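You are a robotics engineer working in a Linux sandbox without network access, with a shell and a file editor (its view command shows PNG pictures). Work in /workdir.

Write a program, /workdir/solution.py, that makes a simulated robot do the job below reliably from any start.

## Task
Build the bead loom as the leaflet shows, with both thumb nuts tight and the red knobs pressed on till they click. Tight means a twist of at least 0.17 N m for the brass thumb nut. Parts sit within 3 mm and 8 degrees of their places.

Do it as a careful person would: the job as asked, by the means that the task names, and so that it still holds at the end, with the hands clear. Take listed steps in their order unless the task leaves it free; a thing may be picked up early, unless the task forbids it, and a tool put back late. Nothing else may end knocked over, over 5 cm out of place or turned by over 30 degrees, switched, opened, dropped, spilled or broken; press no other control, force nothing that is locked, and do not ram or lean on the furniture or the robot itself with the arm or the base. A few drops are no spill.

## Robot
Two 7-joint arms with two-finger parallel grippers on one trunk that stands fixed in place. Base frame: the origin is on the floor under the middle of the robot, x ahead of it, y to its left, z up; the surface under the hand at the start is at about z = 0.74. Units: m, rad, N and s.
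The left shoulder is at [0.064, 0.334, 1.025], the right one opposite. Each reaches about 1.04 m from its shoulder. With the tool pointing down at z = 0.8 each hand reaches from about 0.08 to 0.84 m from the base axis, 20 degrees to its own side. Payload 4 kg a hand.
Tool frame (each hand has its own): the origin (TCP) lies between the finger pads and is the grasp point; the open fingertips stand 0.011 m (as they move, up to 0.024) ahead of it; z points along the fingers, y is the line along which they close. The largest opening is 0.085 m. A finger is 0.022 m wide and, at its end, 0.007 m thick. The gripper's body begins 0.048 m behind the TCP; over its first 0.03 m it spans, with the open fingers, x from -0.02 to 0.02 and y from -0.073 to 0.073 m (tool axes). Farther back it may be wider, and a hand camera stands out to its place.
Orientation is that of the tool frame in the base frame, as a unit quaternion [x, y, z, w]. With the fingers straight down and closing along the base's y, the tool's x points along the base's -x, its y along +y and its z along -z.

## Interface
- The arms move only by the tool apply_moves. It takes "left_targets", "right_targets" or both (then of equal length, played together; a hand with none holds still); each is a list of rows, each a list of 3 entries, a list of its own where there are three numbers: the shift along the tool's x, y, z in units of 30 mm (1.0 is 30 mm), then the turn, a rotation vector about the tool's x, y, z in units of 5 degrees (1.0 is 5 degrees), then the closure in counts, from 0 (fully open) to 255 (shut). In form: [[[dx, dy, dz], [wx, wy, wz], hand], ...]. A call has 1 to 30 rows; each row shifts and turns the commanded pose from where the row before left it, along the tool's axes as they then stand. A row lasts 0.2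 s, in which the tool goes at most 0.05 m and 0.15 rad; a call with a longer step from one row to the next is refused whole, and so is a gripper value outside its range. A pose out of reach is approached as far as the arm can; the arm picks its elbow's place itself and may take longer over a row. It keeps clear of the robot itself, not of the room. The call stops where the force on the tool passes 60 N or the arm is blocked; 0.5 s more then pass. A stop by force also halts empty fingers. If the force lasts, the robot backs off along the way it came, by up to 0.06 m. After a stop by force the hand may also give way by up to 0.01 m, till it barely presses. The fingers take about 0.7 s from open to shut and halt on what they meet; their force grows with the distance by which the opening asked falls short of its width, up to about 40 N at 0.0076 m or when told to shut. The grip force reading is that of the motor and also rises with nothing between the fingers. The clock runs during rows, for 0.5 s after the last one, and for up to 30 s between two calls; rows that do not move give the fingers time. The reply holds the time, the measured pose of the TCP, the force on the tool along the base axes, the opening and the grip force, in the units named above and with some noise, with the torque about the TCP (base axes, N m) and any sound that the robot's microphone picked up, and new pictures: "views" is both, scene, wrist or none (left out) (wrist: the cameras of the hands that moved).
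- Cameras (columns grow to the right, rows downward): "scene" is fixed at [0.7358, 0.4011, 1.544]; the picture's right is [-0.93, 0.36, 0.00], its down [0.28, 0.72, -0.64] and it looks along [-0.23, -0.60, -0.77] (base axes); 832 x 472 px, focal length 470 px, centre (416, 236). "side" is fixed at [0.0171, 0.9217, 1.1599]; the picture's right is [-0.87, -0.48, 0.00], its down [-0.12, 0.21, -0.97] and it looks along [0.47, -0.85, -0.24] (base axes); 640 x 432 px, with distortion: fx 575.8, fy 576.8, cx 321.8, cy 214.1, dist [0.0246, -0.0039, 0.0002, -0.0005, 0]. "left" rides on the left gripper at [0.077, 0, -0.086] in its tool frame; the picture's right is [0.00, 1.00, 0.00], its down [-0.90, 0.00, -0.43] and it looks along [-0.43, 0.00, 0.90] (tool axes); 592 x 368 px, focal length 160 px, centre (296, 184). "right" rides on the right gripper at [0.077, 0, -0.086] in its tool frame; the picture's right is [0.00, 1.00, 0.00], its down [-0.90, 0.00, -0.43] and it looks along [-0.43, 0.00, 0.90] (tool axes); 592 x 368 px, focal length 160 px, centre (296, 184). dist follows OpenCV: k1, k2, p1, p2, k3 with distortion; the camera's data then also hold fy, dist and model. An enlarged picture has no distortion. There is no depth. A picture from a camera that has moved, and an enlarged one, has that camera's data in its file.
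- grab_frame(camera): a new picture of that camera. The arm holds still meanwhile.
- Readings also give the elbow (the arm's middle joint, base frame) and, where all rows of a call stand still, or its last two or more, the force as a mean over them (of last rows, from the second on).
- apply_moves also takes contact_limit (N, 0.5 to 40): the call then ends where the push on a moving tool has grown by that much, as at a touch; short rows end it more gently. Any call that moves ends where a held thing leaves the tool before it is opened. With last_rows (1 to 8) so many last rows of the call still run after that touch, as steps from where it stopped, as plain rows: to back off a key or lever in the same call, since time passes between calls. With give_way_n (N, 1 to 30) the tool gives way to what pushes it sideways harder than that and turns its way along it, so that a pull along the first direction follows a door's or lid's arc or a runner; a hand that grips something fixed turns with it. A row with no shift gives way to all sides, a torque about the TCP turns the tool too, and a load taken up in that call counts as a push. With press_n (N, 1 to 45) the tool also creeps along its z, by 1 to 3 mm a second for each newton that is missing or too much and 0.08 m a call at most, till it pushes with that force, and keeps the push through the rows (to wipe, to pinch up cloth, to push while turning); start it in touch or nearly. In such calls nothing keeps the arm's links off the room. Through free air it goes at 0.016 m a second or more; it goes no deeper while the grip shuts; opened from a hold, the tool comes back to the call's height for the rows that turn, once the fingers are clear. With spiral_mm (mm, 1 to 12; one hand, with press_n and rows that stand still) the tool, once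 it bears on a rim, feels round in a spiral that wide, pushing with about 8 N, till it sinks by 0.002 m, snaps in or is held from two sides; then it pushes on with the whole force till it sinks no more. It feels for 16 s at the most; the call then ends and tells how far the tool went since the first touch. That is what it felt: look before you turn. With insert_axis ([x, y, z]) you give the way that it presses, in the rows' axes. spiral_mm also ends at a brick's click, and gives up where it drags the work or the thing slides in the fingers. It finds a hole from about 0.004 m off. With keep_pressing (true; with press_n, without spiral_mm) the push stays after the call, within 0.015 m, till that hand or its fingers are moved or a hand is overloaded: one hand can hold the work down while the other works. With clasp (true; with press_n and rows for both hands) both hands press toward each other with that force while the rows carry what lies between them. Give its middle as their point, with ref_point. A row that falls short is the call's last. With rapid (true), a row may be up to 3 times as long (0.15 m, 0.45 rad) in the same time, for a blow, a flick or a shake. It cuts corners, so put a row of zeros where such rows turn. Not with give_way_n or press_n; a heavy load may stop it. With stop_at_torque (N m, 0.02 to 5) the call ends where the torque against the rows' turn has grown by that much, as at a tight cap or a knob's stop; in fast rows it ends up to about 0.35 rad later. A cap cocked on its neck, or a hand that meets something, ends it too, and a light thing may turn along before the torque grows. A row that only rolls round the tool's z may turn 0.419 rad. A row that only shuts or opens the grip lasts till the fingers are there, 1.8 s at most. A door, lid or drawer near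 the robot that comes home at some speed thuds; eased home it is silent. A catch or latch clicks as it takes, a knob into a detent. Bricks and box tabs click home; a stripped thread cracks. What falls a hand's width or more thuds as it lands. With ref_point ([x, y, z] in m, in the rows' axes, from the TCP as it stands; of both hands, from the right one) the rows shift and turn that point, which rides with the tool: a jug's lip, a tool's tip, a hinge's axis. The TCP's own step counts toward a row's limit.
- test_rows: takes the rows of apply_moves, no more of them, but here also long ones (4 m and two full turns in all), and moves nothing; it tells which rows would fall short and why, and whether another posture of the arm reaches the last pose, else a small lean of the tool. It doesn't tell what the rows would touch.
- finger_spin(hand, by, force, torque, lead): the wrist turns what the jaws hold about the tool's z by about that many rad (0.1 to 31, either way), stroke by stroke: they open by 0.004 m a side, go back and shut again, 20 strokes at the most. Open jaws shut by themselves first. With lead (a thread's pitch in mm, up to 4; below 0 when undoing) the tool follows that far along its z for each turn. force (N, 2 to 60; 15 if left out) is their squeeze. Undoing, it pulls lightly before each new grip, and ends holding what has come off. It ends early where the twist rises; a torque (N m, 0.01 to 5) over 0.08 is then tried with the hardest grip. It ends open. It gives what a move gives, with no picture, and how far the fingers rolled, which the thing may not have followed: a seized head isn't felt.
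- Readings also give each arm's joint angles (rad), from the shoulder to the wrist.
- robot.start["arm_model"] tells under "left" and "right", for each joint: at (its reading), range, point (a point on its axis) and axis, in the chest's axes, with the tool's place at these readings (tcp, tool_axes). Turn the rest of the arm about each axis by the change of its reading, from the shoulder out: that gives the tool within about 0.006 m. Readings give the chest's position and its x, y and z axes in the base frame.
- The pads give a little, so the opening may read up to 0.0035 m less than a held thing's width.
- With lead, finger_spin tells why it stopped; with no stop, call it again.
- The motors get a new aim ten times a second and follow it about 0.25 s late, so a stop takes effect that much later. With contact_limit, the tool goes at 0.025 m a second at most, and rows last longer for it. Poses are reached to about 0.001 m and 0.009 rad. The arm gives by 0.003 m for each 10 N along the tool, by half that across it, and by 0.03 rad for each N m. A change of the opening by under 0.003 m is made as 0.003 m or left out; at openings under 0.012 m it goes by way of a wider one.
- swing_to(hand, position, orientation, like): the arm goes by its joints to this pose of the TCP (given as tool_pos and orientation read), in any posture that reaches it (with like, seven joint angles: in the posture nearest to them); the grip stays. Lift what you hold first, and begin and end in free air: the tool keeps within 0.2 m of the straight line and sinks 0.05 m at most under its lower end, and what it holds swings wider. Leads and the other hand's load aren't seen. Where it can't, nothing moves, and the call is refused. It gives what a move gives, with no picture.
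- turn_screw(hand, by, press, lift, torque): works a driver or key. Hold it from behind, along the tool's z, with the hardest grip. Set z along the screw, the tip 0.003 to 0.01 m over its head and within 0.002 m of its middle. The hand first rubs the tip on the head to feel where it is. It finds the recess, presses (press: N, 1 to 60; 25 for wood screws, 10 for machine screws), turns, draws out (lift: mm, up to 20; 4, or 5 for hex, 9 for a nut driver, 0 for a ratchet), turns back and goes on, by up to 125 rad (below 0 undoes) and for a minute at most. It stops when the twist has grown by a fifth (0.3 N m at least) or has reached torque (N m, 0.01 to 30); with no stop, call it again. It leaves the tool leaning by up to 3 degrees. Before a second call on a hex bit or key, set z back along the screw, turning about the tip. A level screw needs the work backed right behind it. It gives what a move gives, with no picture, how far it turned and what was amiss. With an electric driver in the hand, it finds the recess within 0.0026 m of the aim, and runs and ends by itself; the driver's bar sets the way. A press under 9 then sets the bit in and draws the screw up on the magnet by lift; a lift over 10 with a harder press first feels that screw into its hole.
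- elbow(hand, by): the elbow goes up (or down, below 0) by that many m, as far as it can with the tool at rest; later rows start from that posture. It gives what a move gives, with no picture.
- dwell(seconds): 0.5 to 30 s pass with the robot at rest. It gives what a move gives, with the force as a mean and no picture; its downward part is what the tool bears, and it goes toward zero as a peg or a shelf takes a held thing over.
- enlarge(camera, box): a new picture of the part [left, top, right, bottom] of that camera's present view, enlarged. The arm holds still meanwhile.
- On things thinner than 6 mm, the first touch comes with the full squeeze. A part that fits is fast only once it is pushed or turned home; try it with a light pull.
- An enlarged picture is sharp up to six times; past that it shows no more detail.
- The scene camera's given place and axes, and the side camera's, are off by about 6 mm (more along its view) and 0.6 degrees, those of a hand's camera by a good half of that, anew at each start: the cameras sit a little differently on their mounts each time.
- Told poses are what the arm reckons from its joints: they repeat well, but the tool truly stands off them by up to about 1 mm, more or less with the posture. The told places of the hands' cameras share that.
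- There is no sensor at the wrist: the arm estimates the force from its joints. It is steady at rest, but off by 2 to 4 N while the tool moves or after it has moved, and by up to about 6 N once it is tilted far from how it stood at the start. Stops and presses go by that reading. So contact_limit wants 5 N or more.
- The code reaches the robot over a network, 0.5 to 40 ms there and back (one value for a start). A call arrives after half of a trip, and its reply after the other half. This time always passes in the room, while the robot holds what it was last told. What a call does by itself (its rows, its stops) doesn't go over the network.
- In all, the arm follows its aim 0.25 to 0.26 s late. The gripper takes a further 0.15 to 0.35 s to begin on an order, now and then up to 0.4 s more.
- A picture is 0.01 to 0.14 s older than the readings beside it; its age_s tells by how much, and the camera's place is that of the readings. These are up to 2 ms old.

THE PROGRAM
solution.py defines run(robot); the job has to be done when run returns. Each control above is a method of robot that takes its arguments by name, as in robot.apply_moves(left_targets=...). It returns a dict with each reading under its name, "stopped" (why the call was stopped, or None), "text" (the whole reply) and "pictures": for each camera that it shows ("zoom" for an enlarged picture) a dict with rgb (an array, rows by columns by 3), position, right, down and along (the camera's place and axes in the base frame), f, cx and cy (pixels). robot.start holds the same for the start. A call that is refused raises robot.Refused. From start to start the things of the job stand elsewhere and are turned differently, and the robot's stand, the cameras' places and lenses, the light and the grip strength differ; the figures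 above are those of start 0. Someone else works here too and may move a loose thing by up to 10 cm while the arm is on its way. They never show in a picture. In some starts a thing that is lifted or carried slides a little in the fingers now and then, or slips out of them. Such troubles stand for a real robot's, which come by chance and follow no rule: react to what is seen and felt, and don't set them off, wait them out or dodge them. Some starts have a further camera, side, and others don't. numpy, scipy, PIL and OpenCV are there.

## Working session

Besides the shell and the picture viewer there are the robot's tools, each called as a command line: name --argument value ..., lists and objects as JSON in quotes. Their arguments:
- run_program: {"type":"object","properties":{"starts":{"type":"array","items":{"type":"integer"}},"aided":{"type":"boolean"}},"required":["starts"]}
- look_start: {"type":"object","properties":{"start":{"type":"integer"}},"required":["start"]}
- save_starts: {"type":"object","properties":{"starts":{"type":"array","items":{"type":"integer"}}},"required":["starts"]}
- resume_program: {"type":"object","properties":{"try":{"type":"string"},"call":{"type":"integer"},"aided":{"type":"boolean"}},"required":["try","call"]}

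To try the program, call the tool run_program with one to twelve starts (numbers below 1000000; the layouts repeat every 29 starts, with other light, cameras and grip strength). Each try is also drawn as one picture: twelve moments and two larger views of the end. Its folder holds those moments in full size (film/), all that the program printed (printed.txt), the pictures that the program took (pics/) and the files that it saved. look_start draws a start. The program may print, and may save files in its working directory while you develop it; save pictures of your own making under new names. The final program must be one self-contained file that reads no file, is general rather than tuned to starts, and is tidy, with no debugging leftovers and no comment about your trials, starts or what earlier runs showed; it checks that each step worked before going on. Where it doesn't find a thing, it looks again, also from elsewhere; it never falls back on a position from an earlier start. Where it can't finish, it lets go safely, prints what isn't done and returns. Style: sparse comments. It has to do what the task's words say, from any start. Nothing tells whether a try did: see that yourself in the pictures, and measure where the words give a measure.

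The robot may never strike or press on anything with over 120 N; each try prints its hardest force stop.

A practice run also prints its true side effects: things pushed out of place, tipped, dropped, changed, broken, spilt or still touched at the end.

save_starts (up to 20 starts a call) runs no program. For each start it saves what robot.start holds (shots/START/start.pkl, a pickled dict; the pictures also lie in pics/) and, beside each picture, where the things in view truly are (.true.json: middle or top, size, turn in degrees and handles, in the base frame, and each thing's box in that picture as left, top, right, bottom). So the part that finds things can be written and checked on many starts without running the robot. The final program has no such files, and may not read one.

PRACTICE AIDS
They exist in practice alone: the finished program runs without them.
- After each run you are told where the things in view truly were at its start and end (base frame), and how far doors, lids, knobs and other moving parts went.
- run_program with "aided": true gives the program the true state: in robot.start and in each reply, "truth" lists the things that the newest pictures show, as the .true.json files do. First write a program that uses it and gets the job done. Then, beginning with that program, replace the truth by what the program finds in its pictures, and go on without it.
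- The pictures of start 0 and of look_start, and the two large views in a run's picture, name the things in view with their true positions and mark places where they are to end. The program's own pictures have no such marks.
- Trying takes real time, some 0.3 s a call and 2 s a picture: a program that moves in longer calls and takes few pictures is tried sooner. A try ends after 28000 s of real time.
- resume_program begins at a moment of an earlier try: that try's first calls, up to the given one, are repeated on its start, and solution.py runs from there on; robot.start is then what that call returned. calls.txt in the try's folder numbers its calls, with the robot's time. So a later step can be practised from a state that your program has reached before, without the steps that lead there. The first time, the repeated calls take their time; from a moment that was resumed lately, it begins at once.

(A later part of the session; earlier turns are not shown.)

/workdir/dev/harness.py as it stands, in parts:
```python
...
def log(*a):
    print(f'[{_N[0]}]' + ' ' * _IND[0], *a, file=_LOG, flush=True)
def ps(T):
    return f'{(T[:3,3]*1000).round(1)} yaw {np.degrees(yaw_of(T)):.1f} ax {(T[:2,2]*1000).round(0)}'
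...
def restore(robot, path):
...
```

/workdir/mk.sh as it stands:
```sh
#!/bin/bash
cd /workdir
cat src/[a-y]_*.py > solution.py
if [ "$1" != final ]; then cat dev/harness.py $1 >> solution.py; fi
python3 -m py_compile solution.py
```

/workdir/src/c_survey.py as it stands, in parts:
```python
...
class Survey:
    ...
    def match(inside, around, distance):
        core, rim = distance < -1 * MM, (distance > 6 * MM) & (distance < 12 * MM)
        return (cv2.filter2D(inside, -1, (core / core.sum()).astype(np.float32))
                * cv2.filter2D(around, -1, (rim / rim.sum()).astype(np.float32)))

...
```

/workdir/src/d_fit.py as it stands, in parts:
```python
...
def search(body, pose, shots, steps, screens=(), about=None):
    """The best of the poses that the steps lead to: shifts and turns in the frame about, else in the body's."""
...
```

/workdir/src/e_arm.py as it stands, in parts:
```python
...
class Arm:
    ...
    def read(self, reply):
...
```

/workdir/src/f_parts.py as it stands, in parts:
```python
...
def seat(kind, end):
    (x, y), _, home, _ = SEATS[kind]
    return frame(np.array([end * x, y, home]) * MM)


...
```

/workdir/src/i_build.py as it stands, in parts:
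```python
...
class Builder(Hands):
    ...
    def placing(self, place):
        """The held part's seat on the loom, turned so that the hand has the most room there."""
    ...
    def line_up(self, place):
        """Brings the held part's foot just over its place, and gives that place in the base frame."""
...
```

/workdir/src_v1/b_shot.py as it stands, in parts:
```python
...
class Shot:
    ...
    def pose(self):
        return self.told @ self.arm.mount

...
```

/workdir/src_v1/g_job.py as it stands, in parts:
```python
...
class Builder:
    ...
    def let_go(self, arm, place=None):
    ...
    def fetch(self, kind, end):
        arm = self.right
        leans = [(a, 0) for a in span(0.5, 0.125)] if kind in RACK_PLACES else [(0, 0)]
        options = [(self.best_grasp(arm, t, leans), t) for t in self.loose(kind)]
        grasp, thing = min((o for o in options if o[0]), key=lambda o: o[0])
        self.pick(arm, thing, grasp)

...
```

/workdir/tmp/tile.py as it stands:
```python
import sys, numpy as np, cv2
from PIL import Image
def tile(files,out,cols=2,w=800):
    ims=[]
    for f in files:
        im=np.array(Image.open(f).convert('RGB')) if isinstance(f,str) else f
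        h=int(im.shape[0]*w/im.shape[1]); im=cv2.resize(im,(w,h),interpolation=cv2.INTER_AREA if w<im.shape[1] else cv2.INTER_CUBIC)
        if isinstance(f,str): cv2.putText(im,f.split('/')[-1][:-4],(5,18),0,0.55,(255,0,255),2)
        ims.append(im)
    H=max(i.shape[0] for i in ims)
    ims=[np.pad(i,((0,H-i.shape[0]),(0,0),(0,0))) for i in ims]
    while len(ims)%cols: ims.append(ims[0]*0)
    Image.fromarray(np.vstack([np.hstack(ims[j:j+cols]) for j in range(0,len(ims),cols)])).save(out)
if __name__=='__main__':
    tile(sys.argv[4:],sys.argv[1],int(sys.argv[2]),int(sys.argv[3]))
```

```bash
cd /workdir && grep -B3 "held thing left" runs/0{19,2}*/log.txt | grep -v "fit \|settle\|inspect" | cut -c1-330; grep -h -A12 "Slipped" runs/023_start{1,2,10}/log.txt | grep "fit\|find" | cut -c1-200
```

```text
runs/019_start4/log.txt-[874]   placing [109.  -5. 104.] yaw 0.0 ax [0. 0.]
runs/019_start4/log.txt-[874]    -> [109.  -5. 104.] yaw -70.0 ax [0. 0.]
runs/019_start4/log.txt-[874]   line_up [109.  -5. 104.] yaw -70.0 ax [0. 0.]
runs/019_start4/log.txt:[875]      > apply_moves {} ['stopped in row 4 (right hand): the held thing left the tool; the commanded pose is now the measured one'] t 1333.4 [0.649, -0.2631, 0.8679] F [1.1, -1.4, 0.6] T [0.14, 0.06, -0.06] w 0.0
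--
runs/023_start1/log.txt-[485]      miss [[0.23, 0.53, -0.71]] rot [-5.  0. -2.] F [-1.  -0.4 -0.8]
runs/023_start1/log.txt:[487]       > apply_moves {} ['stopped in row 6 (right hand): the held thing left the tool; the commanded pose is now the measured one'] t 745.9 [0.6667, 0.1482, 0.7938] F [-0.9, -1.1, -2.6] T [0.24, -0.13, -0.15] w 0.0
--
runs/023_start10/log.txt-[274]      miss [[-0.08, 0.04, -0.28]] rot [-0.  3.  6.] F [-0.7  0.2 -0.5]
runs/023_start10/log.txt:[276]       > apply_moves {} ['stopped in row 6 (right hand): the held thing left the tool; the commanded pose is now the measured one'] t 412.6 [0.682, -0.25, 0.7851] F [0.1, 0.5, -1.1] T [-0.15, 0.01, -0.22] w 0.0451
--
runs/023_start2/log.txt-[553]   placing [-109.   -5.  104.] yaw 0.0 ax [0. 0.]
runs/023_start2/log.txt-[553]    -> [-109.   -5.  104.] yaw 50.0 ax [0. 0.]
runs/023_start2/log.txt-[553]   line_up [-109.   -5.  104.] yaw 50.0 ax [0. 0.]
runs/023_start2/log.txt:[555]      > apply_moves {} ['stopped in row 15 (right hand): the held thing left the tool; the commanded pose is now the measured one'] t 888.3 [0.6755, -0.2402, 0.8551] F [0.2, 0.2, -0.9] T [0.04, 0.15, 0.07] w 0.0
--
runs/023_start7/log.txt-[497]      miss [[-0.29, 0.11, -0.15]] rot [-2. -1. -0.] F [-0.3 -1.3  0.3]
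runs/023_start7/log.txt:[499]       > apply_moves {} ['stopped in row 6 (right hand): the held thing left the tool; the commanded pose is now the measured one'] t 757.0 [0.6532, -0.0414, 0.792] F [0.6, -1.6, -0.8] T [0.27, -0.01, 0.13] w 0.0
[488]   find nut[669. 150. 765.]
[496]     fit nut #141 share 0.86 n 306 [662.3 159.  740.1] yaw -0.1 ax [-0. -0.] d [-0.2   0.02  0.09] [ 0. -0. -1.]
[496]     fit nut #142 share 0.36 n 320 [740.8  33.  740. ] yaw -0.0 ax [-0. -0.] d [ 0.83 -0.04  0.  ] [ 0. -0. -0.]
[496]     fit nut #143 share 0.31 n 324 [742.7  16.9 740. ] yaw -0.0 ax [-0.  0.] d [ 1.21 -0.1   0.03] [-0. -0. -0.]
[496]     fit nut #144 share 0.49 n 171 [ 760.2 -130.6  740. ] yaw -0.0 ax [-0. -0.] d [0.21 0.43 0.03] [ 0. -0. -0.]
[496]     fit nut #145 share 0.31 n 326 [763.3  35.4 740. ] yaw -0.0 ax [-0.  0.] d [-0.68 -0.11  0.03] [-0. -0. -0.]
[496]     fit nut #146 share 0.20 n 328 [742.9 -10.6 740. ] yaw 0.0 ax [ 0. -0.] d [0.89 0.42 0.03] [0. 0. 0.]
[556]   find disc[ 675. -240.  831.]
[564]     fit disc #145 share 0.88 n 356 [ 690.7 -270.2  739.9] yaw -0.0 ax [-0.  0.] d [-0.34  0.85 -0.13] [-0. -0. -1.]
[564]     fit disc #146 share 0.27 n 356 [ 698.4 -273.7  740. ] yaw -0.0 ax [0. 0.] d [-1.12 -0.66  0.01] [-0.  0. -0.]
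[564]     fit disc #147 share 0.22 n 356 [ 700.6 -267.9  740. ] yaw 0.0 ax [-0. -0.] d [ 1.08  0.15 -0.04] [ 0. -0.  0.]
[564]     fit disc #148 share 0.27 n 358 [ 694.2 -281.1  740. ] yaw 0.0 ax [-0.  0.] d [0.19 0.9  0.03] [-0. -0.  0.]
[564]     fit disc #149 share 0.31 n 356 [ 690.1 -258.3  740. ] yaw -0.0 ax [0. 0.] d [-0.9  -0.25  0.04] [-0.  0. -0.]
[564]     fit disc #150 share 0.28 n 358 [ 678.7 -273.2  740. ] yaw -0.0 ax [0. 0.] d [ 0.72 -1.15  0.  ] [-0.  0. -0.]
[277]   find plain[ 682. -250.  764.]
[285]     fit plain #96 share 0.52 n 1832 [ 684.7 -249.5  739.5] yaw 91.9 ax [ 0. -0.] d [-0.48 -0.74 -0.47] [ 0. -0. -4.]
[285]     fit plain #97 share 1.00 n 1832 [ 684.7 -249.5  739.5] yaw -88.1 ax [ 0. -0.] d [ 0.51 -0.29 -0.51] [-0.  0. -4.]
[285]     fit plain #98 share 0.35 n 1832 [ 683.  -197.5  739.8] yaw 91.9 ax [ 0. -0.] d [-0.49 -0.35 -0.2 ] [ 0. -0. -3.]
[285]     fit plain #99 share 0.37 n 1832 [ 683.  -197.8  739.8] yaw -88.1 ax [ 0. -0.] d [-0.22 -0.64 -0.17] [-0.  0. -3.]
[285]     fit plain #100 share 0.36 n 1832 [ 686.7 -309.   739.8] yaw 91.9 ax [0. 0.] d [-0.95  0.78 -0.22] [ 0.  0. -4.]
[285]     fit plain #101 share 0.38 n 1832 [ 686.6 -308.5  739.8] yaw -88.1 ax [-0.  0.] d [ 1.48  0.16 -0.18] [ 0. -0. 11.]
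```

```bash
cd /workdir && awk '/step comb -1/,/step roller 1/' runs/023_start7/log.txt | grep -v "settle\|placing\|inspect\|measure_\|->" | cut -c1-250
```

```text
[123] step comb -1
[123]  put_on comb -1
[123]   fetch comb
[123]    pick right comb[ 630. -374.  749.] (2.229,0,0,0,0.014)
[126]      fit rack #47 share 1.00 n 139 [ 630.7 -374.6  740. ] yaw 0.6 ax [0. 0.] d [ 0.03  0.38 -0.  ] [0. 0. 1.]
[129]      fit comb #48 share 0.54 n 210 [ 630.6 -375.8  748.9] yaw -1.6 ax [ 0. -0.] d [ 0.73 -0.32 -0.08] [  0.   0. -38.]
[133]      miss [[0.29, -0.44, -0.29]] rot [0. 2. 2.] F [ 0.4 -2.6  0.2]
[135]     in_hand [ 0.1  0.4 89.3] yaw 1.5 ax [2. 0.] w 0.0132
[135]   line_up [-74.  14.   1.] yaw 120.0 ax [0. 0.]
[137]     fit comb #49 share 0.52 n 177 [ 412.2 -195.3  897.1] yaw 69.0 ax [-8.  3.] d [-0.33 -0.45  0.05] [-12.  -0.   0.]
[137]     fit comb #50 share 0.88 n 193 [ 411.9 -194.1  879.5] yaw 68.9 ax [ 9. -6.] d [-2.15  0.63 -5.69] [ 19. -22.  -3.]
[137]     in_hand [ -0.4   0.8 106.8] yaw 1.6 ax [-0.  7.] w 0.0132
[138]     fit bolted #51 share 0.99 n 192 [ 464.8 -211.1  741.6] yaw -50.0 ax [ 0. -0.] d [-0.29  0.45 -0.  ] [0. 0. 4.]
[140]    sight comb [-74.  14.   1.] yaw 120.0 ax [0. 0.]
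[141]     fit x #52 share 1.00 n 41 [ 428.9 -145.7  741.6] yaw -50.0 ax [ 0. -0.] d [ 0.1  -0.05 -0.  ] [-0.  0.  0.]
[143]     fit comb #53 share 0.86 n 195 [ 429.3 -146.2  778.3] yaw 69.8 ax [1. 2.] d [-0.22 -0.01  0.11] [ 1. -1. -1.]
[143]     fit comb #54 share 0.79 n 196 [ 429.2 -146.3  777.9] yaw 69.8 ax [-0. -3.] d [0.55 0.06 2.55] [-0. 16. -0.]
[143]     in_hand [ -0.6   0.8 106.7] yaw 1.6 ax [-1.  8.] w 0.0132
[150]     miss [[-0.34, -0.32, 0.19]] rot [ 2. -1.  3.] F [-1.   0.2 -0.4]
[150]   slide_home [ 428.9 -145.7  742.6] yaw 70.0 ax [ 0. -0.]
[156]     fit comb #55 share 0.63 n 195 [ 430.1 -145.7  741.2] yaw 69.8 ax [5. 3.] d [-0.21  0.21 -0.13] [2. 1. 1.]
[156]     fit comb #56 share 0.65 n 210 [ 429.4 -149.5  731.9] yaw 69.6 ax [-14. -38.] d [-0.33 -0.51 -0.33] [-6. -5. -2.]
[156]     in_hand [ -0.5   0.6 106.8] yaw 1.6 ax [-0. 11.] w 0.0132
[156]   let_go right
[159] step comb 1
[159]  put_on comb 1
[159]   fetch comb
[159]    pick right comb[647.  38. 749.] (2.235,0.3491,0,0,0.014)
[162]      fit rack #57 share 0.99 n 142 [647.   38.5 740.3] yaw -3.0 ax [0. 0.] d [-0.1  -0.06  0.12] [-0.  0.  5.]
[165]      fit comb #58 share 0.57 n 207 [647.4  37.4 749.1] yaw -3.4 ax [ 0. -0.] d [-0.06 -0.17 -0.14] [ 0.  0. -6.]
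[169]      miss [[0.15, 0.09, -0.88]] rot [-4.  1. -3.] F [ 0.8 -1.1 -0.8]
[171]     in_hand [ 0.1  0.2 88.9] yaw 23.5 ax [ 3. -3.] w 0.0135
[171]   line_up [74. 14.  1.] yaw 30.0 ax [0. 0.]
[173]     fit comb #59 share 0.65 n 172 [ 474.1 -262.6  896.5] yaw -20.0 ax [-2. -1.] d [ 0.04 -0.17  0.02] [-1. -1.  0.]
[173]     fit comb #60 share 0.62 n 169 [ 471.5 -262.8  891.3] yaw -20.0 ax [51.  1.] d [-0.38 -0.19  0.67] [-4. 12. -0.]
[173]     in_hand [ 0.   0.7 88.9] yaw 23.5 ax [ 3. -5.] w 0.0135
[174]     fit bolted #61 share 0.99 n 198 [ 465.9 -210.5  741.5] yaw -50.5 ax [ 0. -0.] d [ 0.25 -0.27 -0.11] [0. 0. 1.]
[176]    sight comb [74. 14.  1.] yaw 30.0 ax [0. 0.]
[177]     fit x #62 share 1.00 n 41 [ 524.3 -260.4  741.6] yaw -50.5 ax [ 0. -0.] d [-0.11 -0.13  0.  ] [0. 0. 0.]
[179]     fit comb #63 share 0.52 n 180 [ 525.2 -260.8  778.4] yaw -20.5 ax [-4. -1.] d [-0.15 -0.01 -0.02] [ 0. -0.  0.]
[179]     fit comb #64 share 0.68 n 192 [ 523.7 -260.6  773.6] yaw -20.4 ax [-32. -12.] d [-0.75 -0.09 -1.79] [12. -5.  2.]
[179]     in_hand [-1.7  0.7 93.7] yaw 23.4 ax [-27.   5.] w 0.0135
[182]     miss [[0.35, 0.03, 0.07]] rot [-2.  3. -2.] F [-0.8 -1.7  0.8]
[182]   slide_home [ 524.3 -260.4  742.6] yaw -20.5 ax [ 0. -0.]
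[186]      > apply_moves {'press_n': 10, 'spiral_mm': 3} ['the right tool went since the first touch: [-0.0027, -0.001, -0.0099]', 'stopped in row 3 (right hand): it sank and bears again, or is held from two sides; the commanded pose is now the measu
[201]     fit comb #65 share 0.55 n 191 [ 521.5 -261.9  738.3] yaw -20.4 ax [-1. -2.] d [-0.65  0.03 -0.29] [1. 3. 1.]
[201]     in_hand [-2.3  1.  94. ] yaw 23.3 ax [-25.   7.] w 0.0135
[201]   let_go right
[204] step roller -1
[204]  put_on roller -1
[204]   fetch roller
[204]    pick right roller[589.  42. 749.] (2.23,0.6981,0,0,0.014)
[207]      fit rack #66 share 0.99 n 144 [646.5  38.5 740.1] yaw -2.8 ax [0. 0.] d [ 0.38  0.12 -0.21] [0. 0. 4.]
[210]      fit roller #67 share 0.62 n 228 [589.8  40.7 749. ] yaw -2.8 ax [ 0. -0.] d [ 0.04 -0.4  -0.06] [ 0.  0. -0.]
[212]      miss [[0.33, -0.04, -0.53]] rot [0. 0. 2.] F [ 0.9 -0.7  1.2]
[214]     in_hand [ 0.1  0.1 89.3] yaw 42.7 ax [0. 1.] w 0.024
[214]   line_up [-109.   -5.    1.] yaw 0.0 ax [0. 0.]
[216]     fit roller #68 share 0.85 n 207 [ 343.2 -123.1  896.8] yaw -50.6 ax [ -1. -21.] d [-0.02  0.74  0.2 ] [14. 12. -1.]
[216]     fit roller #69 share 0.94 n 204 [ 343.9 -123.1  898.1] yaw -50.6 ax [ -1. -22.] d [-0.17 -0.02 -0.67] [ 1.  2. -0.]
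[216]     in_hand [ 0.3  0.5 89.1] yaw 42.8 ax [-1. 19.] w 0.024
[217]     fit bolted #70 share 0.99 n 162 [ 472.3 -203.3  741.5] yaw -48.5 ax [ 0. -0.] d [ 0.04  0.29 -0.09] [-0.  0. -4.]
[219]    sight roller [-109.   -5.    1.] yaw 0.0 ax [0. 0.]
[220]     fit x #71 share 1.00 n 41 [ 397.3 -126.1  741.6] yaw -48.5 ax [ 0. -0.] d [-0.01 -0.15  0.  ] [-0.  0.  0.]
[222]     fit roller #72 share 0.93 n 203 [ 397.4 -125.4  778.7] yaw -48.7 ax [-1. -2.] d [0.06 0.2  0.24] [ 2.  1. -1.]
[222]     fit roller #73 share 0.94 n 199 [ 397.8 -125.4  779.4] yaw -48.7 ax [-1. -3.] d [-0.05  0.04  2.66] [-27.  29.  -1.]
[222]     in_hand [ 0.5 -0.2 88.9] yaw 42.8 ax [-2. 21.] w 0.024
[231]     miss [[0.44, -0.25, 0.23]] rot [-2.  1.  4.] F [-0.7 -1.9  1.3]
[231]   slide_home [ 397.3 -126.1  742.6] yaw -48.5 ax [ 0. -0.]
[236]     fit roller #74 share 0.82 n 202 [ 397.  -126.6  741.9] yaw -48.7 ax [-1.  1.] d [0.31 0.   0.19] [-2. -2. -1.]
[236]     in_hand [ 0.4  0.3 88.7] yaw 42.9 ax [-2. 18.] w 0.024
[236]   let_go right
[239] step roller 1
```

```bash
cd /workdir && cat > dev/t.py <<'E'
def main(robot):
    b = restore(robot, '/workdir/runs/023_start7/state_0171_fetch.pkl'); arm = b.right
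    arm.read(robot.start); b.left.read(robot.start); arm.aim = arm.pose; _N[0] = 201
    th = arm.load
    def tr():
        robot.grab_frame(camera='scene')
        log('X', ps(arm.pose), arm.force, [(t['name'][:6], t['centre'], t.get('yaw')) for t in robot.truth if 'bolted' in t['name'] or 'comb' in t['name']])
    tr()
    send = Arm.send
    def s2(self, rows, **k):
        send(self, rows, **k); tr()
    Arm.send = s2
    th.seat = seat('comb', 1); b.let_go(arm); th.pose = b.loom.pose @ th.seat
    b.fetch('roller'); b.line_up(b.placing(seat('roller', -1)))
E
./mk.sh dev/t.py; python3 -c "
import json;print(json.load(open('/workdir/shots/7/pics/000_scene.true.json'))['things'][:3])"
```

```text
[{'name': 'bolted loom side', 'centre': [0.462, -0.214, 0.801], 'size': [0.26, 0.056, 0.122], 'yaw': -51.0, 'tilt': 0, 'foot_top_z': [0.74, 0.862], 'box': [395, 176, 496, 264]}, {'name': 'plain loom side', 'centre': [0.673, -0.167, 0.746], 'size': [0.26, 0.056, 0.012], 'yaw': 97.0, 'tilt': 0, 'foot_top_z': [0.74, 0.752], 'box': [329, 198, 375, 303]}, {'name': 'oak spacer tube', 'centre': [0.705, 0.036, 0.8], 'size': [0.018, 0.018, 0.08], 'yaw': -93.0, 'tilt': 0, 'foot_top_z': [0.76, 0.84], 'box': [331, 309, 345, 335]}]
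```

resume_program --try "023_start7" --call 200 --aided true

```text
start 7: the program ran to its end; ended at 329 s after 41 calls; force stops 0; side effects: loom roller0 is still touched; picture: runs/024_start7/film.png
truly, at the start (base frame, m): bolted loom side middle [0.462, -0.214, 0.801], turned -51.0 degrees; plain loom side middle [0.673, -0.167, 0.746], turned 97.0 degrees; oak spacer tube middle [0.705, 0.036, 0.8], turned -93.0 degrees; spring comb middle [0.647, 0.039, 0.8], turned -93.0 degrees; warp roller middle [0.589, 0.042, 0.812], turned -93.0 degrees; black ratchet disc middle [0.433, -0.035, 0.744], turned -38.0 degrees; oak spacer tube middle [0.688, -0.373, 0.8], turned -89.0 degrees; spring comb middle [0.63, -0.374, 0.8], turned -89.0 degrees; warp roller middle [0.572, -0.375, 0.812], turned -89.0 degrees; black ratchet disc middle [0.814, -0.427, 0.744], turned -147.0 degrees; brass thumb nut middle [0.818, 0.161, 0.745], turned 159.0 degrees; red roller knob middle [0.459, 0.089, 0.75], turned -58.0 degrees; brass thumb nut middle [0.422, -0.435, 0.745], turned 177.0 degrees; red roller knob middle [0.674, -0.44, 0.75], turned 81.0 degrees; crystal barrel middle [0.554, -0.624, 0.754], turned -77.0 degrees; silver ribbed spacer middle [0.554, -0.58, 0.748], turned -73.0 degrees
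truly, at the end (base frame, m): bolted loom side middle [0.465, -0.212, 0.801], turned -51.0 degrees; plain loom side middle [0.673, -0.167, 0.746], turned 97.0 degrees; oak spacer tube middle [0.48, -0.25, 0.792], turned -93.0 degrees; spring comb middle [0.522, -0.261, 0.792], turned -111.0 degrees; warp roller middle [0.393, -0.129, 0.82], turned -141.0 degrees; black ratchet disc middle [0.433, -0.035, 0.744], turned -38.0 degrees; oak spacer tube middle [0.433, -0.19, 0.792], turned -91.0 degrees; spring comb middle [0.43, -0.145, 0.792], turned -8.0 degrees; warp roller middle [0.572, -0.375, 0.812], turned -90.0 degrees; black ratchet disc middle [0.814, -0.427, 0.744], turned -147.0 degrees; brass thumb nut middle [0.818, 0.161, 0.745], turned 159.0 degrees; red roller knob middle [0.459, 0.089, 0.75], turned -58.0 degrees; brass thumb nut middle [0.422, -0.435, 0.745], turned 177.0 degrees; red roller knob middle [0.674, -0.44, 0.75], turned 81.0 degrees; oak parts rack middle [0.647, 0.038, 0.758], turned -93.0 degrees; white pot lid middle [0.397, 0.445, 0.745], turned -90.0 degrees
real 266 s; []
```

```bash
cd /workdir && grep -v "settle\|placing\|inspect\|measure_\|->" runs/024_start7/log.txt | cut -c1-260 | sed 's/bolted/B/;s/spring//g' | head -34; grep "mount\|fit bolted" runs/023_start7/log.txt | head -8 | cut -c1-200; grep -h " mount" runs/023*/log.txt;  grep -h "^\[[0-9]*\] *bolted" runs/023*/log.txt
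```

```text
[202] X [ 526.  -260.2  832.3] yaw 2.9 ax [-24.  -7.] [ 0.  -0.9 -0.1] [('B', [0.465, -0.212, 0.801], -51.0), ('', [0.524, -0.26, 0.794], -110.0), ('', [0.43, -0.145, 0.792], -8.0)]
[202] let_go right
[204]  X [ 526.1 -260.2  832.4] yaw 2.9 ax [-24.  -7.] [-0.1 -0.9  0. ] [('B', [0.465, -0.212, 0.801], -51.0), ('', [0.524, -0.26, 0.794], -110.0), ('', [0.43, -0.145, 0.792], -8.0)]
[206]  X [ 526.1 -260.2  832.4] yaw 2.9 ax [-24.  -7.] [ 0.  -0.9  0.1] [('B', [0.465, -0.212, 0.801], -51.0), ('', [0.522, -0.261, 0.792], -111.0), ('', [0.43, -0.145, 0.792], -8.0)]
[208]  X [ 526.1 -260.4  888.5] yaw 2.9 ax [-24.  -5.] [ 0.8 -0.8  1. ] [('B', [0.465, -0.212, 0.801], -51.0), ('', [0.522, -0.261, 0.792], -111.0), ('', [0.43, -0.145, 0.792], -8.0)]
[208] fetch roller
[208]  pick right roller[589.  42. 749.] (2.23,0.6981,0,0,0.014)
[210]   X [588.7  41.8 930.3] yaw 40.1 ax [2. 1.] [ 0.6 -3.  -1. ] [('B', [0.465, -0.212, 0.801], -51.0), ('', [0.522, -0.261, 0.792], -111.0), ('', [0.43, -0.145, 0.792], -8.0)]
[212]   X [588.6  41.8 930.5] yaw 40.0 ax [2. 1.] [ 0.6 -3.  -1.2] [('B', [0.465, -0.212, 0.801], -51.0), ('', [0.522, -0.261, 0.792], -111.0), ('', [0.43, -0.145, 0.792], -8.0)]
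[213]    fit rack #0 share 1.00 n 144 [646.6  38.5 740. ] yaw -2.9 ax [0. 0.] d [-0.21  0.19 -0.24] [0. 0. 3.]
[215]   X [588.6  41.8 930.4] yaw 40.0 ax [2. 1.] [ 0.5 -3.  -1.1] [('B', [0.465, -0.212, 0.801], -51.0), ('', [0.522, -0.261, 0.792], -111.0), ('', [0.43, -0.145, 0.792], -8.0)]
[217]   X [588.8  41.1 910.5] yaw 40.0 ax [2. 1.] [-1.3 -1.2  0.1] [('B', [0.465, -0.212, 0.801], -51.0), ('', [0.522, -0.261, 0.792], -111.0), ('', [0.43, -0.145, 0.792], -8.0)]
[218]    fit roller #1 share 0.61 n 228 [589.7  40.7 749. ] yaw -2.9 ax [ 0. -0.] d [-0.13 -0.44 -0.06] [ 0.  0. -0.]
[220]   X [589.4  39.8 837.9] yaw 40.0 ax [ 1. -2.] [0.  0.1 0.4] [('B', [0.465, -0.212, 0.801], -51.0), ('', [0.522, -0.261, 0.792], -111.0), ('', [0.43, -0.145, 0.792], -8.0)]
[222]    X [589.7  40.4 838.4] yaw 40.0 ax [2. 1.] [-0.1 -0.2  0.5] [('B', [0.465, -0.212, 0.801], -51.0), ('', [0.522, -0.261, 0.792], -111.0), ('', [0.43, -0.145, 0.792], -8.0)]
[222]    miss [[0.07, 0.31, -0.76]] rot [-1.  2.  0.] F [-0.1 -0.2  0.5]
[224]   X [589.7  40.4 838.4] yaw 40.0 ax [2. 1.] [-0.3 -0.1  0.7] [('B', [0.465, -0.212, 0.801], -51.0), ('', [0.522, -0.261, 0.792], -111.0), ('', [0.43, -0.145, 0.792], -8.0)]
[226]   X [590.1  40.6 863.6] yaw 40.0 ax [2. 1.] [ 0.8 -0.1  1.6] [('B', [0.465, -0.212, 0.801], -51.0), ('', [0.522, -0.261, 0.792], -111.0), ('', [0.43, -0.145, 0.792], -8.0)]
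[226]   in_hand [ 0.1 -0.3 89.4] yaw 42.9 ax [2. 1.] w 0.024
[226] line_up [-109.   -5.    1.] yaw 0.0 ax [0. 0.]
[228]  X [ 341.1 -124.6  986.3] yaw -7.0 ax [6. 2.] [-1.9 -1.5 -1.2] [('B', [0.465, -0.212, 0.801], -51.0), ('', [0.522, -0.261, 0.792], -111.0), ('', [0.43, -0.145, 0.792], -8.0)]
[229]   fit roller #2 share 0.87 n 205 [ 342.  -124.4  897.1] yaw -49.9 ax [ -7. -22.] d [-0.03  0.93  0.22] [15. 13. -1.]
[229]   fit roller #3 share 0.96 n 203 [ 342.7 -124.4  898.6] yaw -49.9 ax [ -5. -24.] d [ 0.36  0.45 -0.55] [ 13. -12.   0.]
[229]   in_hand [ 0.4 -0.1 89.2] yaw 42.9 ax [ 1. 21.] w 0.024
[230]   fit B #4 share 1.00 n 150 [ 465.  -210.7  741.5] yaw -51.1 ax [ 0. -0.] d [-0.22  0.44 -0.1 ] [0. 0. 1.]
[232]  X [ 388.7 -127.3  985.6] yaw -8.3 ax [ -3. -20.] [ 0.1 -2.2  0.9] [('B', [0.465, -0.212, 0.801], -51.0), ('', [0.522, -0.261, 0.792], -111.0), ('', [0.43, -0.145, 0.792], -8.0)]
[234]  X [ 388.  -126.6  878. ] yaw -8.3 ax [ -3. -20.] [-0.1 -2.2  0.8] [('B', [0.465, -0.212, 0.801], -51.0), ('', [0.522, -0.261, 0.792], -111.0), ('', [0.43, -0.145, 0.792], -8.0)]
[234]  sight roller [-109.   -5.    1.] yaw 0.0 ax [0. 0.]
[235]   fit x #5 share 1.00 n 41 [ 393.2 -130.5  741.6] yaw -51.1 ax [ 0. -0.] d [-0.01 -0.09  0.  ] [0. 0. 0.]
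[237]  X [ 393.1 -129.1  868.1] yaw -8.3 ax [ -3. -20.] [ 0.2 -3.  -1.7] [('B', [0.465, -0.212, 0.801], -51.0), ('', [0.522, -0.261, 0.792], -111.0), ('', [0.43, -0.145, 0.792], -8.0)]
[238]   fit roller #6 share 0.91 n 207 [ 393.5 -131.1  779.1] yaw -51.3 ax [ 1. -1.] d [0.2  0.25 0.19] [ 0. -1. -1.]
[238]   fit roller #7 share 0.92 n 207 [ 393.8 -131.2  779.6] yaw -51.3 ax [-0. -0.] d [0.34 0.38 2.42] [-13.  14.  -0.]
[238]   in_hand [ 0.7  0.2 89. ] yaw 43.0 ax [ 0. 20.] w 0.024
[240]   X [ 392.6 -128.9  846.7] yaw -8.3 ax [ -3. -20.] [-0.3 -1.5  1.4] [('B', [0.465, -0.212, 0.801], -51.0), ('', [0.522, -0.261, 0.792], -111.0), ('', [0.43, -0.145, 0.792], -8.0)]
[39]    fit bolted #4 share 1.00 n 356 [ 460.5 -213.1  740.1] yaw -49.8 ax [ 2. -1.] d [0.03 0.18 0.12] [-1.  3. -0.]
[42]    fit bolted #5 share 1.00 n 368 [ 462.6 -211.4  741.2] yaw -50.1 ax [ 0. -1.] d [-0.03 -0.11  0.16] [1. 1. 2.]
[45]    fit bolted #6 share 0.99 n 375 [ 462.4 -212.2  740.4] yaw -49.9 ax [ 3. -3.] d [ 0.01  0.17 -0.61] [ 0.  4. -1.]
[48]    fit bolted #7 share 1.00 n 345 [ 464.1 -212.5  739.6] yaw -49.9 ax [ 1. -3.] d [ 0.31 -0.14 -0.36] [ 1.  3. -1.]
[51]    fit bolted #8 share 1.00 n 336 [ 463.6 -213.8  740.1] yaw -49.9 ax [-0.  0.] d [-0.01  0.14  0.12] [ 0. -0. -1.]
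[51]    mount [ 2.63  0.68 -0.7 ] [-3.32 -7.42  8.09]
[65]     fit bolted #36 share 0.95 n 395 [ 461.6 -212.8  740.8] yaw -50.5 ax [ 0. -0.] d [-0.14  0.06 -0.84] [0. 0. 1.]
[99]     fit bolted #43 share 1.00 n 382 [ 463.5 -212.5  741.7] yaw -50.8 ax [ 0. -0.] d [ 0.3  -0.26  0.16] [-0.  0.  4.]
[52]    mount [-0.07 -2.76 -9.68] [ 7.13  2.78 -3.38]
[51]    mount [-0.67 -1.12 -5.23] [ 0.6  -2.32 -4.54]
[52]    mount [ 1.75 -4.67 -0.35] [-0.16  0.61 -1.07]
[51]    mount [ 0.1   2.44 -1.2 ] [-3.44 -0.29  3.03]
[63]    mount [-1.61 -3.08  4.12] [-1.73 -7.35  2.02]
[51]    mount [-1.28 -6.19  2.2 ] [ 6.53 -7.34 -0.85]
[51]    mount [ 1.36 -4.8   3.26] [-2.25  1.24 -2.53]
[51]    mount [ 2.63  0.68 -0.7 ] [-3.32 -7.42  8.09]
[51]    mount [-1.82  0.37  3.76] [-0.53 -0.86  8.56]
[51]    mount [-0.02  1.66  0.09] [ 0.18 -0.57  0.64]
[52]      bolted [ 572.7 -171.3  740.5] yaw -95.4 ax [-0. -0.]
[51]      bolted [ 437.7 -178.7  739.5] yaw 162.6 ax [ 0. -0.]
[52]      bolted [471.1  75.5 739.8] yaw -171.4 ax [-0. -0.]
[51]      bolted [ 476.8 -139.3  739.8] yaw -76.1 ax [-0.  0.]
[63]      bolted [ 589.9 -137.8  740.8] yaw 106.0 ax [0. 0.]
[51]      bolted [ 480.7 -276.4  740.2] yaw 68.8 ax [0. 0.]
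[51]      bolted [ 413.3 -286.7  741. ] yaw -73.1 ax [ 0. -0.]
[51]      bolted [ 462.1 -213.5  741.6] yaw -50.5 ax [ 0. -0.]
[51]      bolted [ 503.9 -288.3  740.4] yaw -106.4 ax [0. 0.]
[51]      bolted [ 503.7 -264.1  740.6] yaw 173.9 ax [ 0. -0.]
```

```bash
cd /workdir && python3 - <<'E'
import re,glob
for f in sorted(glob.glob('runs/023*/log.txt')):
    out=[];k=None;n=0
    for l in open(f):
        m=re.match(r'\[(\d+)\] +(.*)',l)
        if not m: continue
        t=m[2]
        if t.startswith('pick '): k=t.split()[2].split('[')[0];n=0
        if t.startswith('in_hand'):
            n+=1
            if n==3:
                p=re.search(r'\[ *(\S+) +(\S+) +(\S+) *\] yaw \S+ ax \[ *(\S+) +(\S+) *\]',t); p=[float(p[i]) for i in (1,2,3,4,5)]
                out.append(f'{k[:2]}({p[1]:.1f},{p[4]:.0f})')
    print(f[5:-8],' '.join(out))
E
python3 tmp/tile.py tmp/a.jpg 2 900 runs/024_start7/dbg_006* runs/023_start7/dbg_063* runs/023_start7/dbg_064* runs/023_start7/dbg_053*
```

```text
023_start1 sp(0.2,11) sp(0.2,9) co(0.3,9) co(0.2,7) ro(-0.1,15) ro(-0.5,16) pl(0.6,-4) nu(0.6,1) nu(1.1,-0) di(0.6,4) di(0.9,4) kn(0.9,2) kn(0.5,1)
023_start10 sp(-0.0,4) sp(0.3,-3) co(0.2,4) co(-0.2,4) ro(-0.0,5) ro(-0.1,9) pl(0.5,-1) nu(0.5,-1)
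023_start2 sp(-0.1,-1) sp(-0.6,1) co(0.1,-5) co(0.0,-5) ro(0.6,-12) ro(1.1,-12) pl(-0.3,3) nu(-0.2,-0) nu(-0.3,-4) di(-0.4,-0) di(0.1,-8) kn(-0.1,0) kn(-0.2,-3)
023_start22 sp(0.3,7) sp(0.6,4) co(0.5,5) co(0.5,2) ro(0.4,7) ro(-0.0,10) pl(0.4,-4) nu(0.9,-0) nu(0.8,-1) di(0.7,-2) di(0.8,2) kn(1.0,0) kn(0.5,0)
023_start28 sp(0.0,2)
023_start3 sp(0.2,4) sp(-0.0,2) co(-0.1,5) co(0.2,4) ro(-0.3,10) ro(-0.3,11) pl(0.6,2)
023_start5 sp(0.1,5) sp(-0.3,8) co(-0.4,7) co(0.4,3) ro(0.5,-1) ro(-0.2,4) pl(0.2,-1) nu(0.1,-1) nu(0.5,2) di(0.7,0) di(0.6,7) kn(0.4,3) kn(0.0,2)
023_start7 sp(0.3,15) sp(0.9,11) co(0.8,8) co(0.7,5) ro(-0.2,21) ro(-0.0,18) pl(1.6,-1) nu(1.5,-2)
023_start8 sp(0.8,-6) sp(0.0,4) co(0.5,-4) co(-0.2,4) ro(-0.6,8) ro(0.9,-9) pl(0.3,-0) nu(0.2,2) nu(0.1,-2) di(0.3,-2) di(0.4,-5) kn(0.1,-0) kn(0.0,-4)
023_start9 sp(-0.2,-5) sp(-0.8,3) co(0.1,-2) co(-0.0,-3) ro(0.0,-4) ro(-0.3,3)
```

View /workdir/tmp/a.jpg

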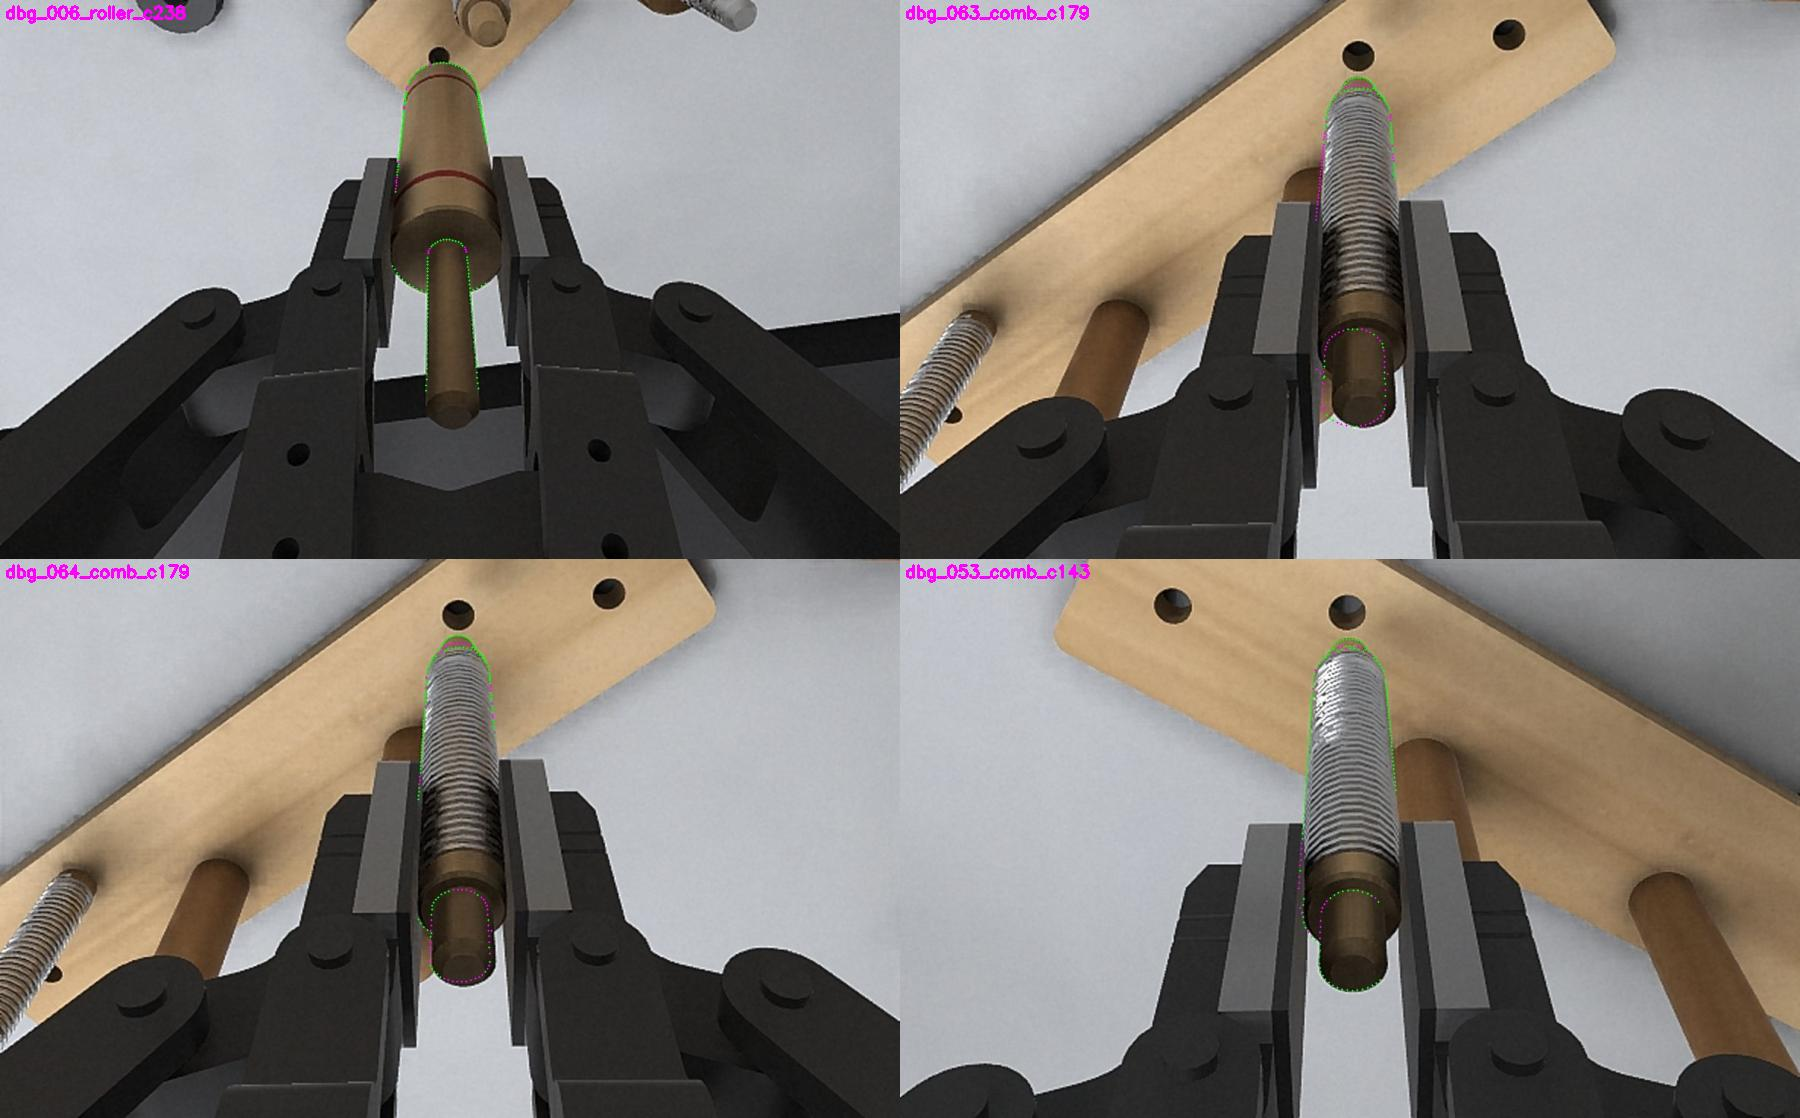

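```bash
cd /workdir
ls runs/023_start7/pics | grep png | sort -n | tail -36 | tr '\n' ' '; cd runs/023_start7/pics; F=$(ls *zoom.png | sort -n | tail -16 | head -2); G=$(ls *right.png | sort -n | tail -6 | head -2); cd /workdir; python3 tmp/tile.py tmp/a.jpg 2 900 $(for f in $F $G; do echo runs/023_start7/pics/$f; done)
```

```text
509_zoom.png 511_zoom.png 513_zoom.png 515_zoom.png 535_zoom.png 538_zoom.png 546_zoom.png 548_zoom.png 550_zoom.png 553_zoom.png 556_right.png 558_right.png 560_right.png 562_right.png 564_right.png 566_right.png 568_right.png 570_right.png 572_right.png 574_right.png 576_right.png 578_right.png 580_right.png 582_right.png 584_zoom.png 586_zoom.png 588_zoom.png 590_zoom.png 593_zoom.png 595_zoom.png 597_zoom.png 599_zoom.png 601_zoom.png 603_zoom.png 605_zoom.png 607_zoom.png 
```

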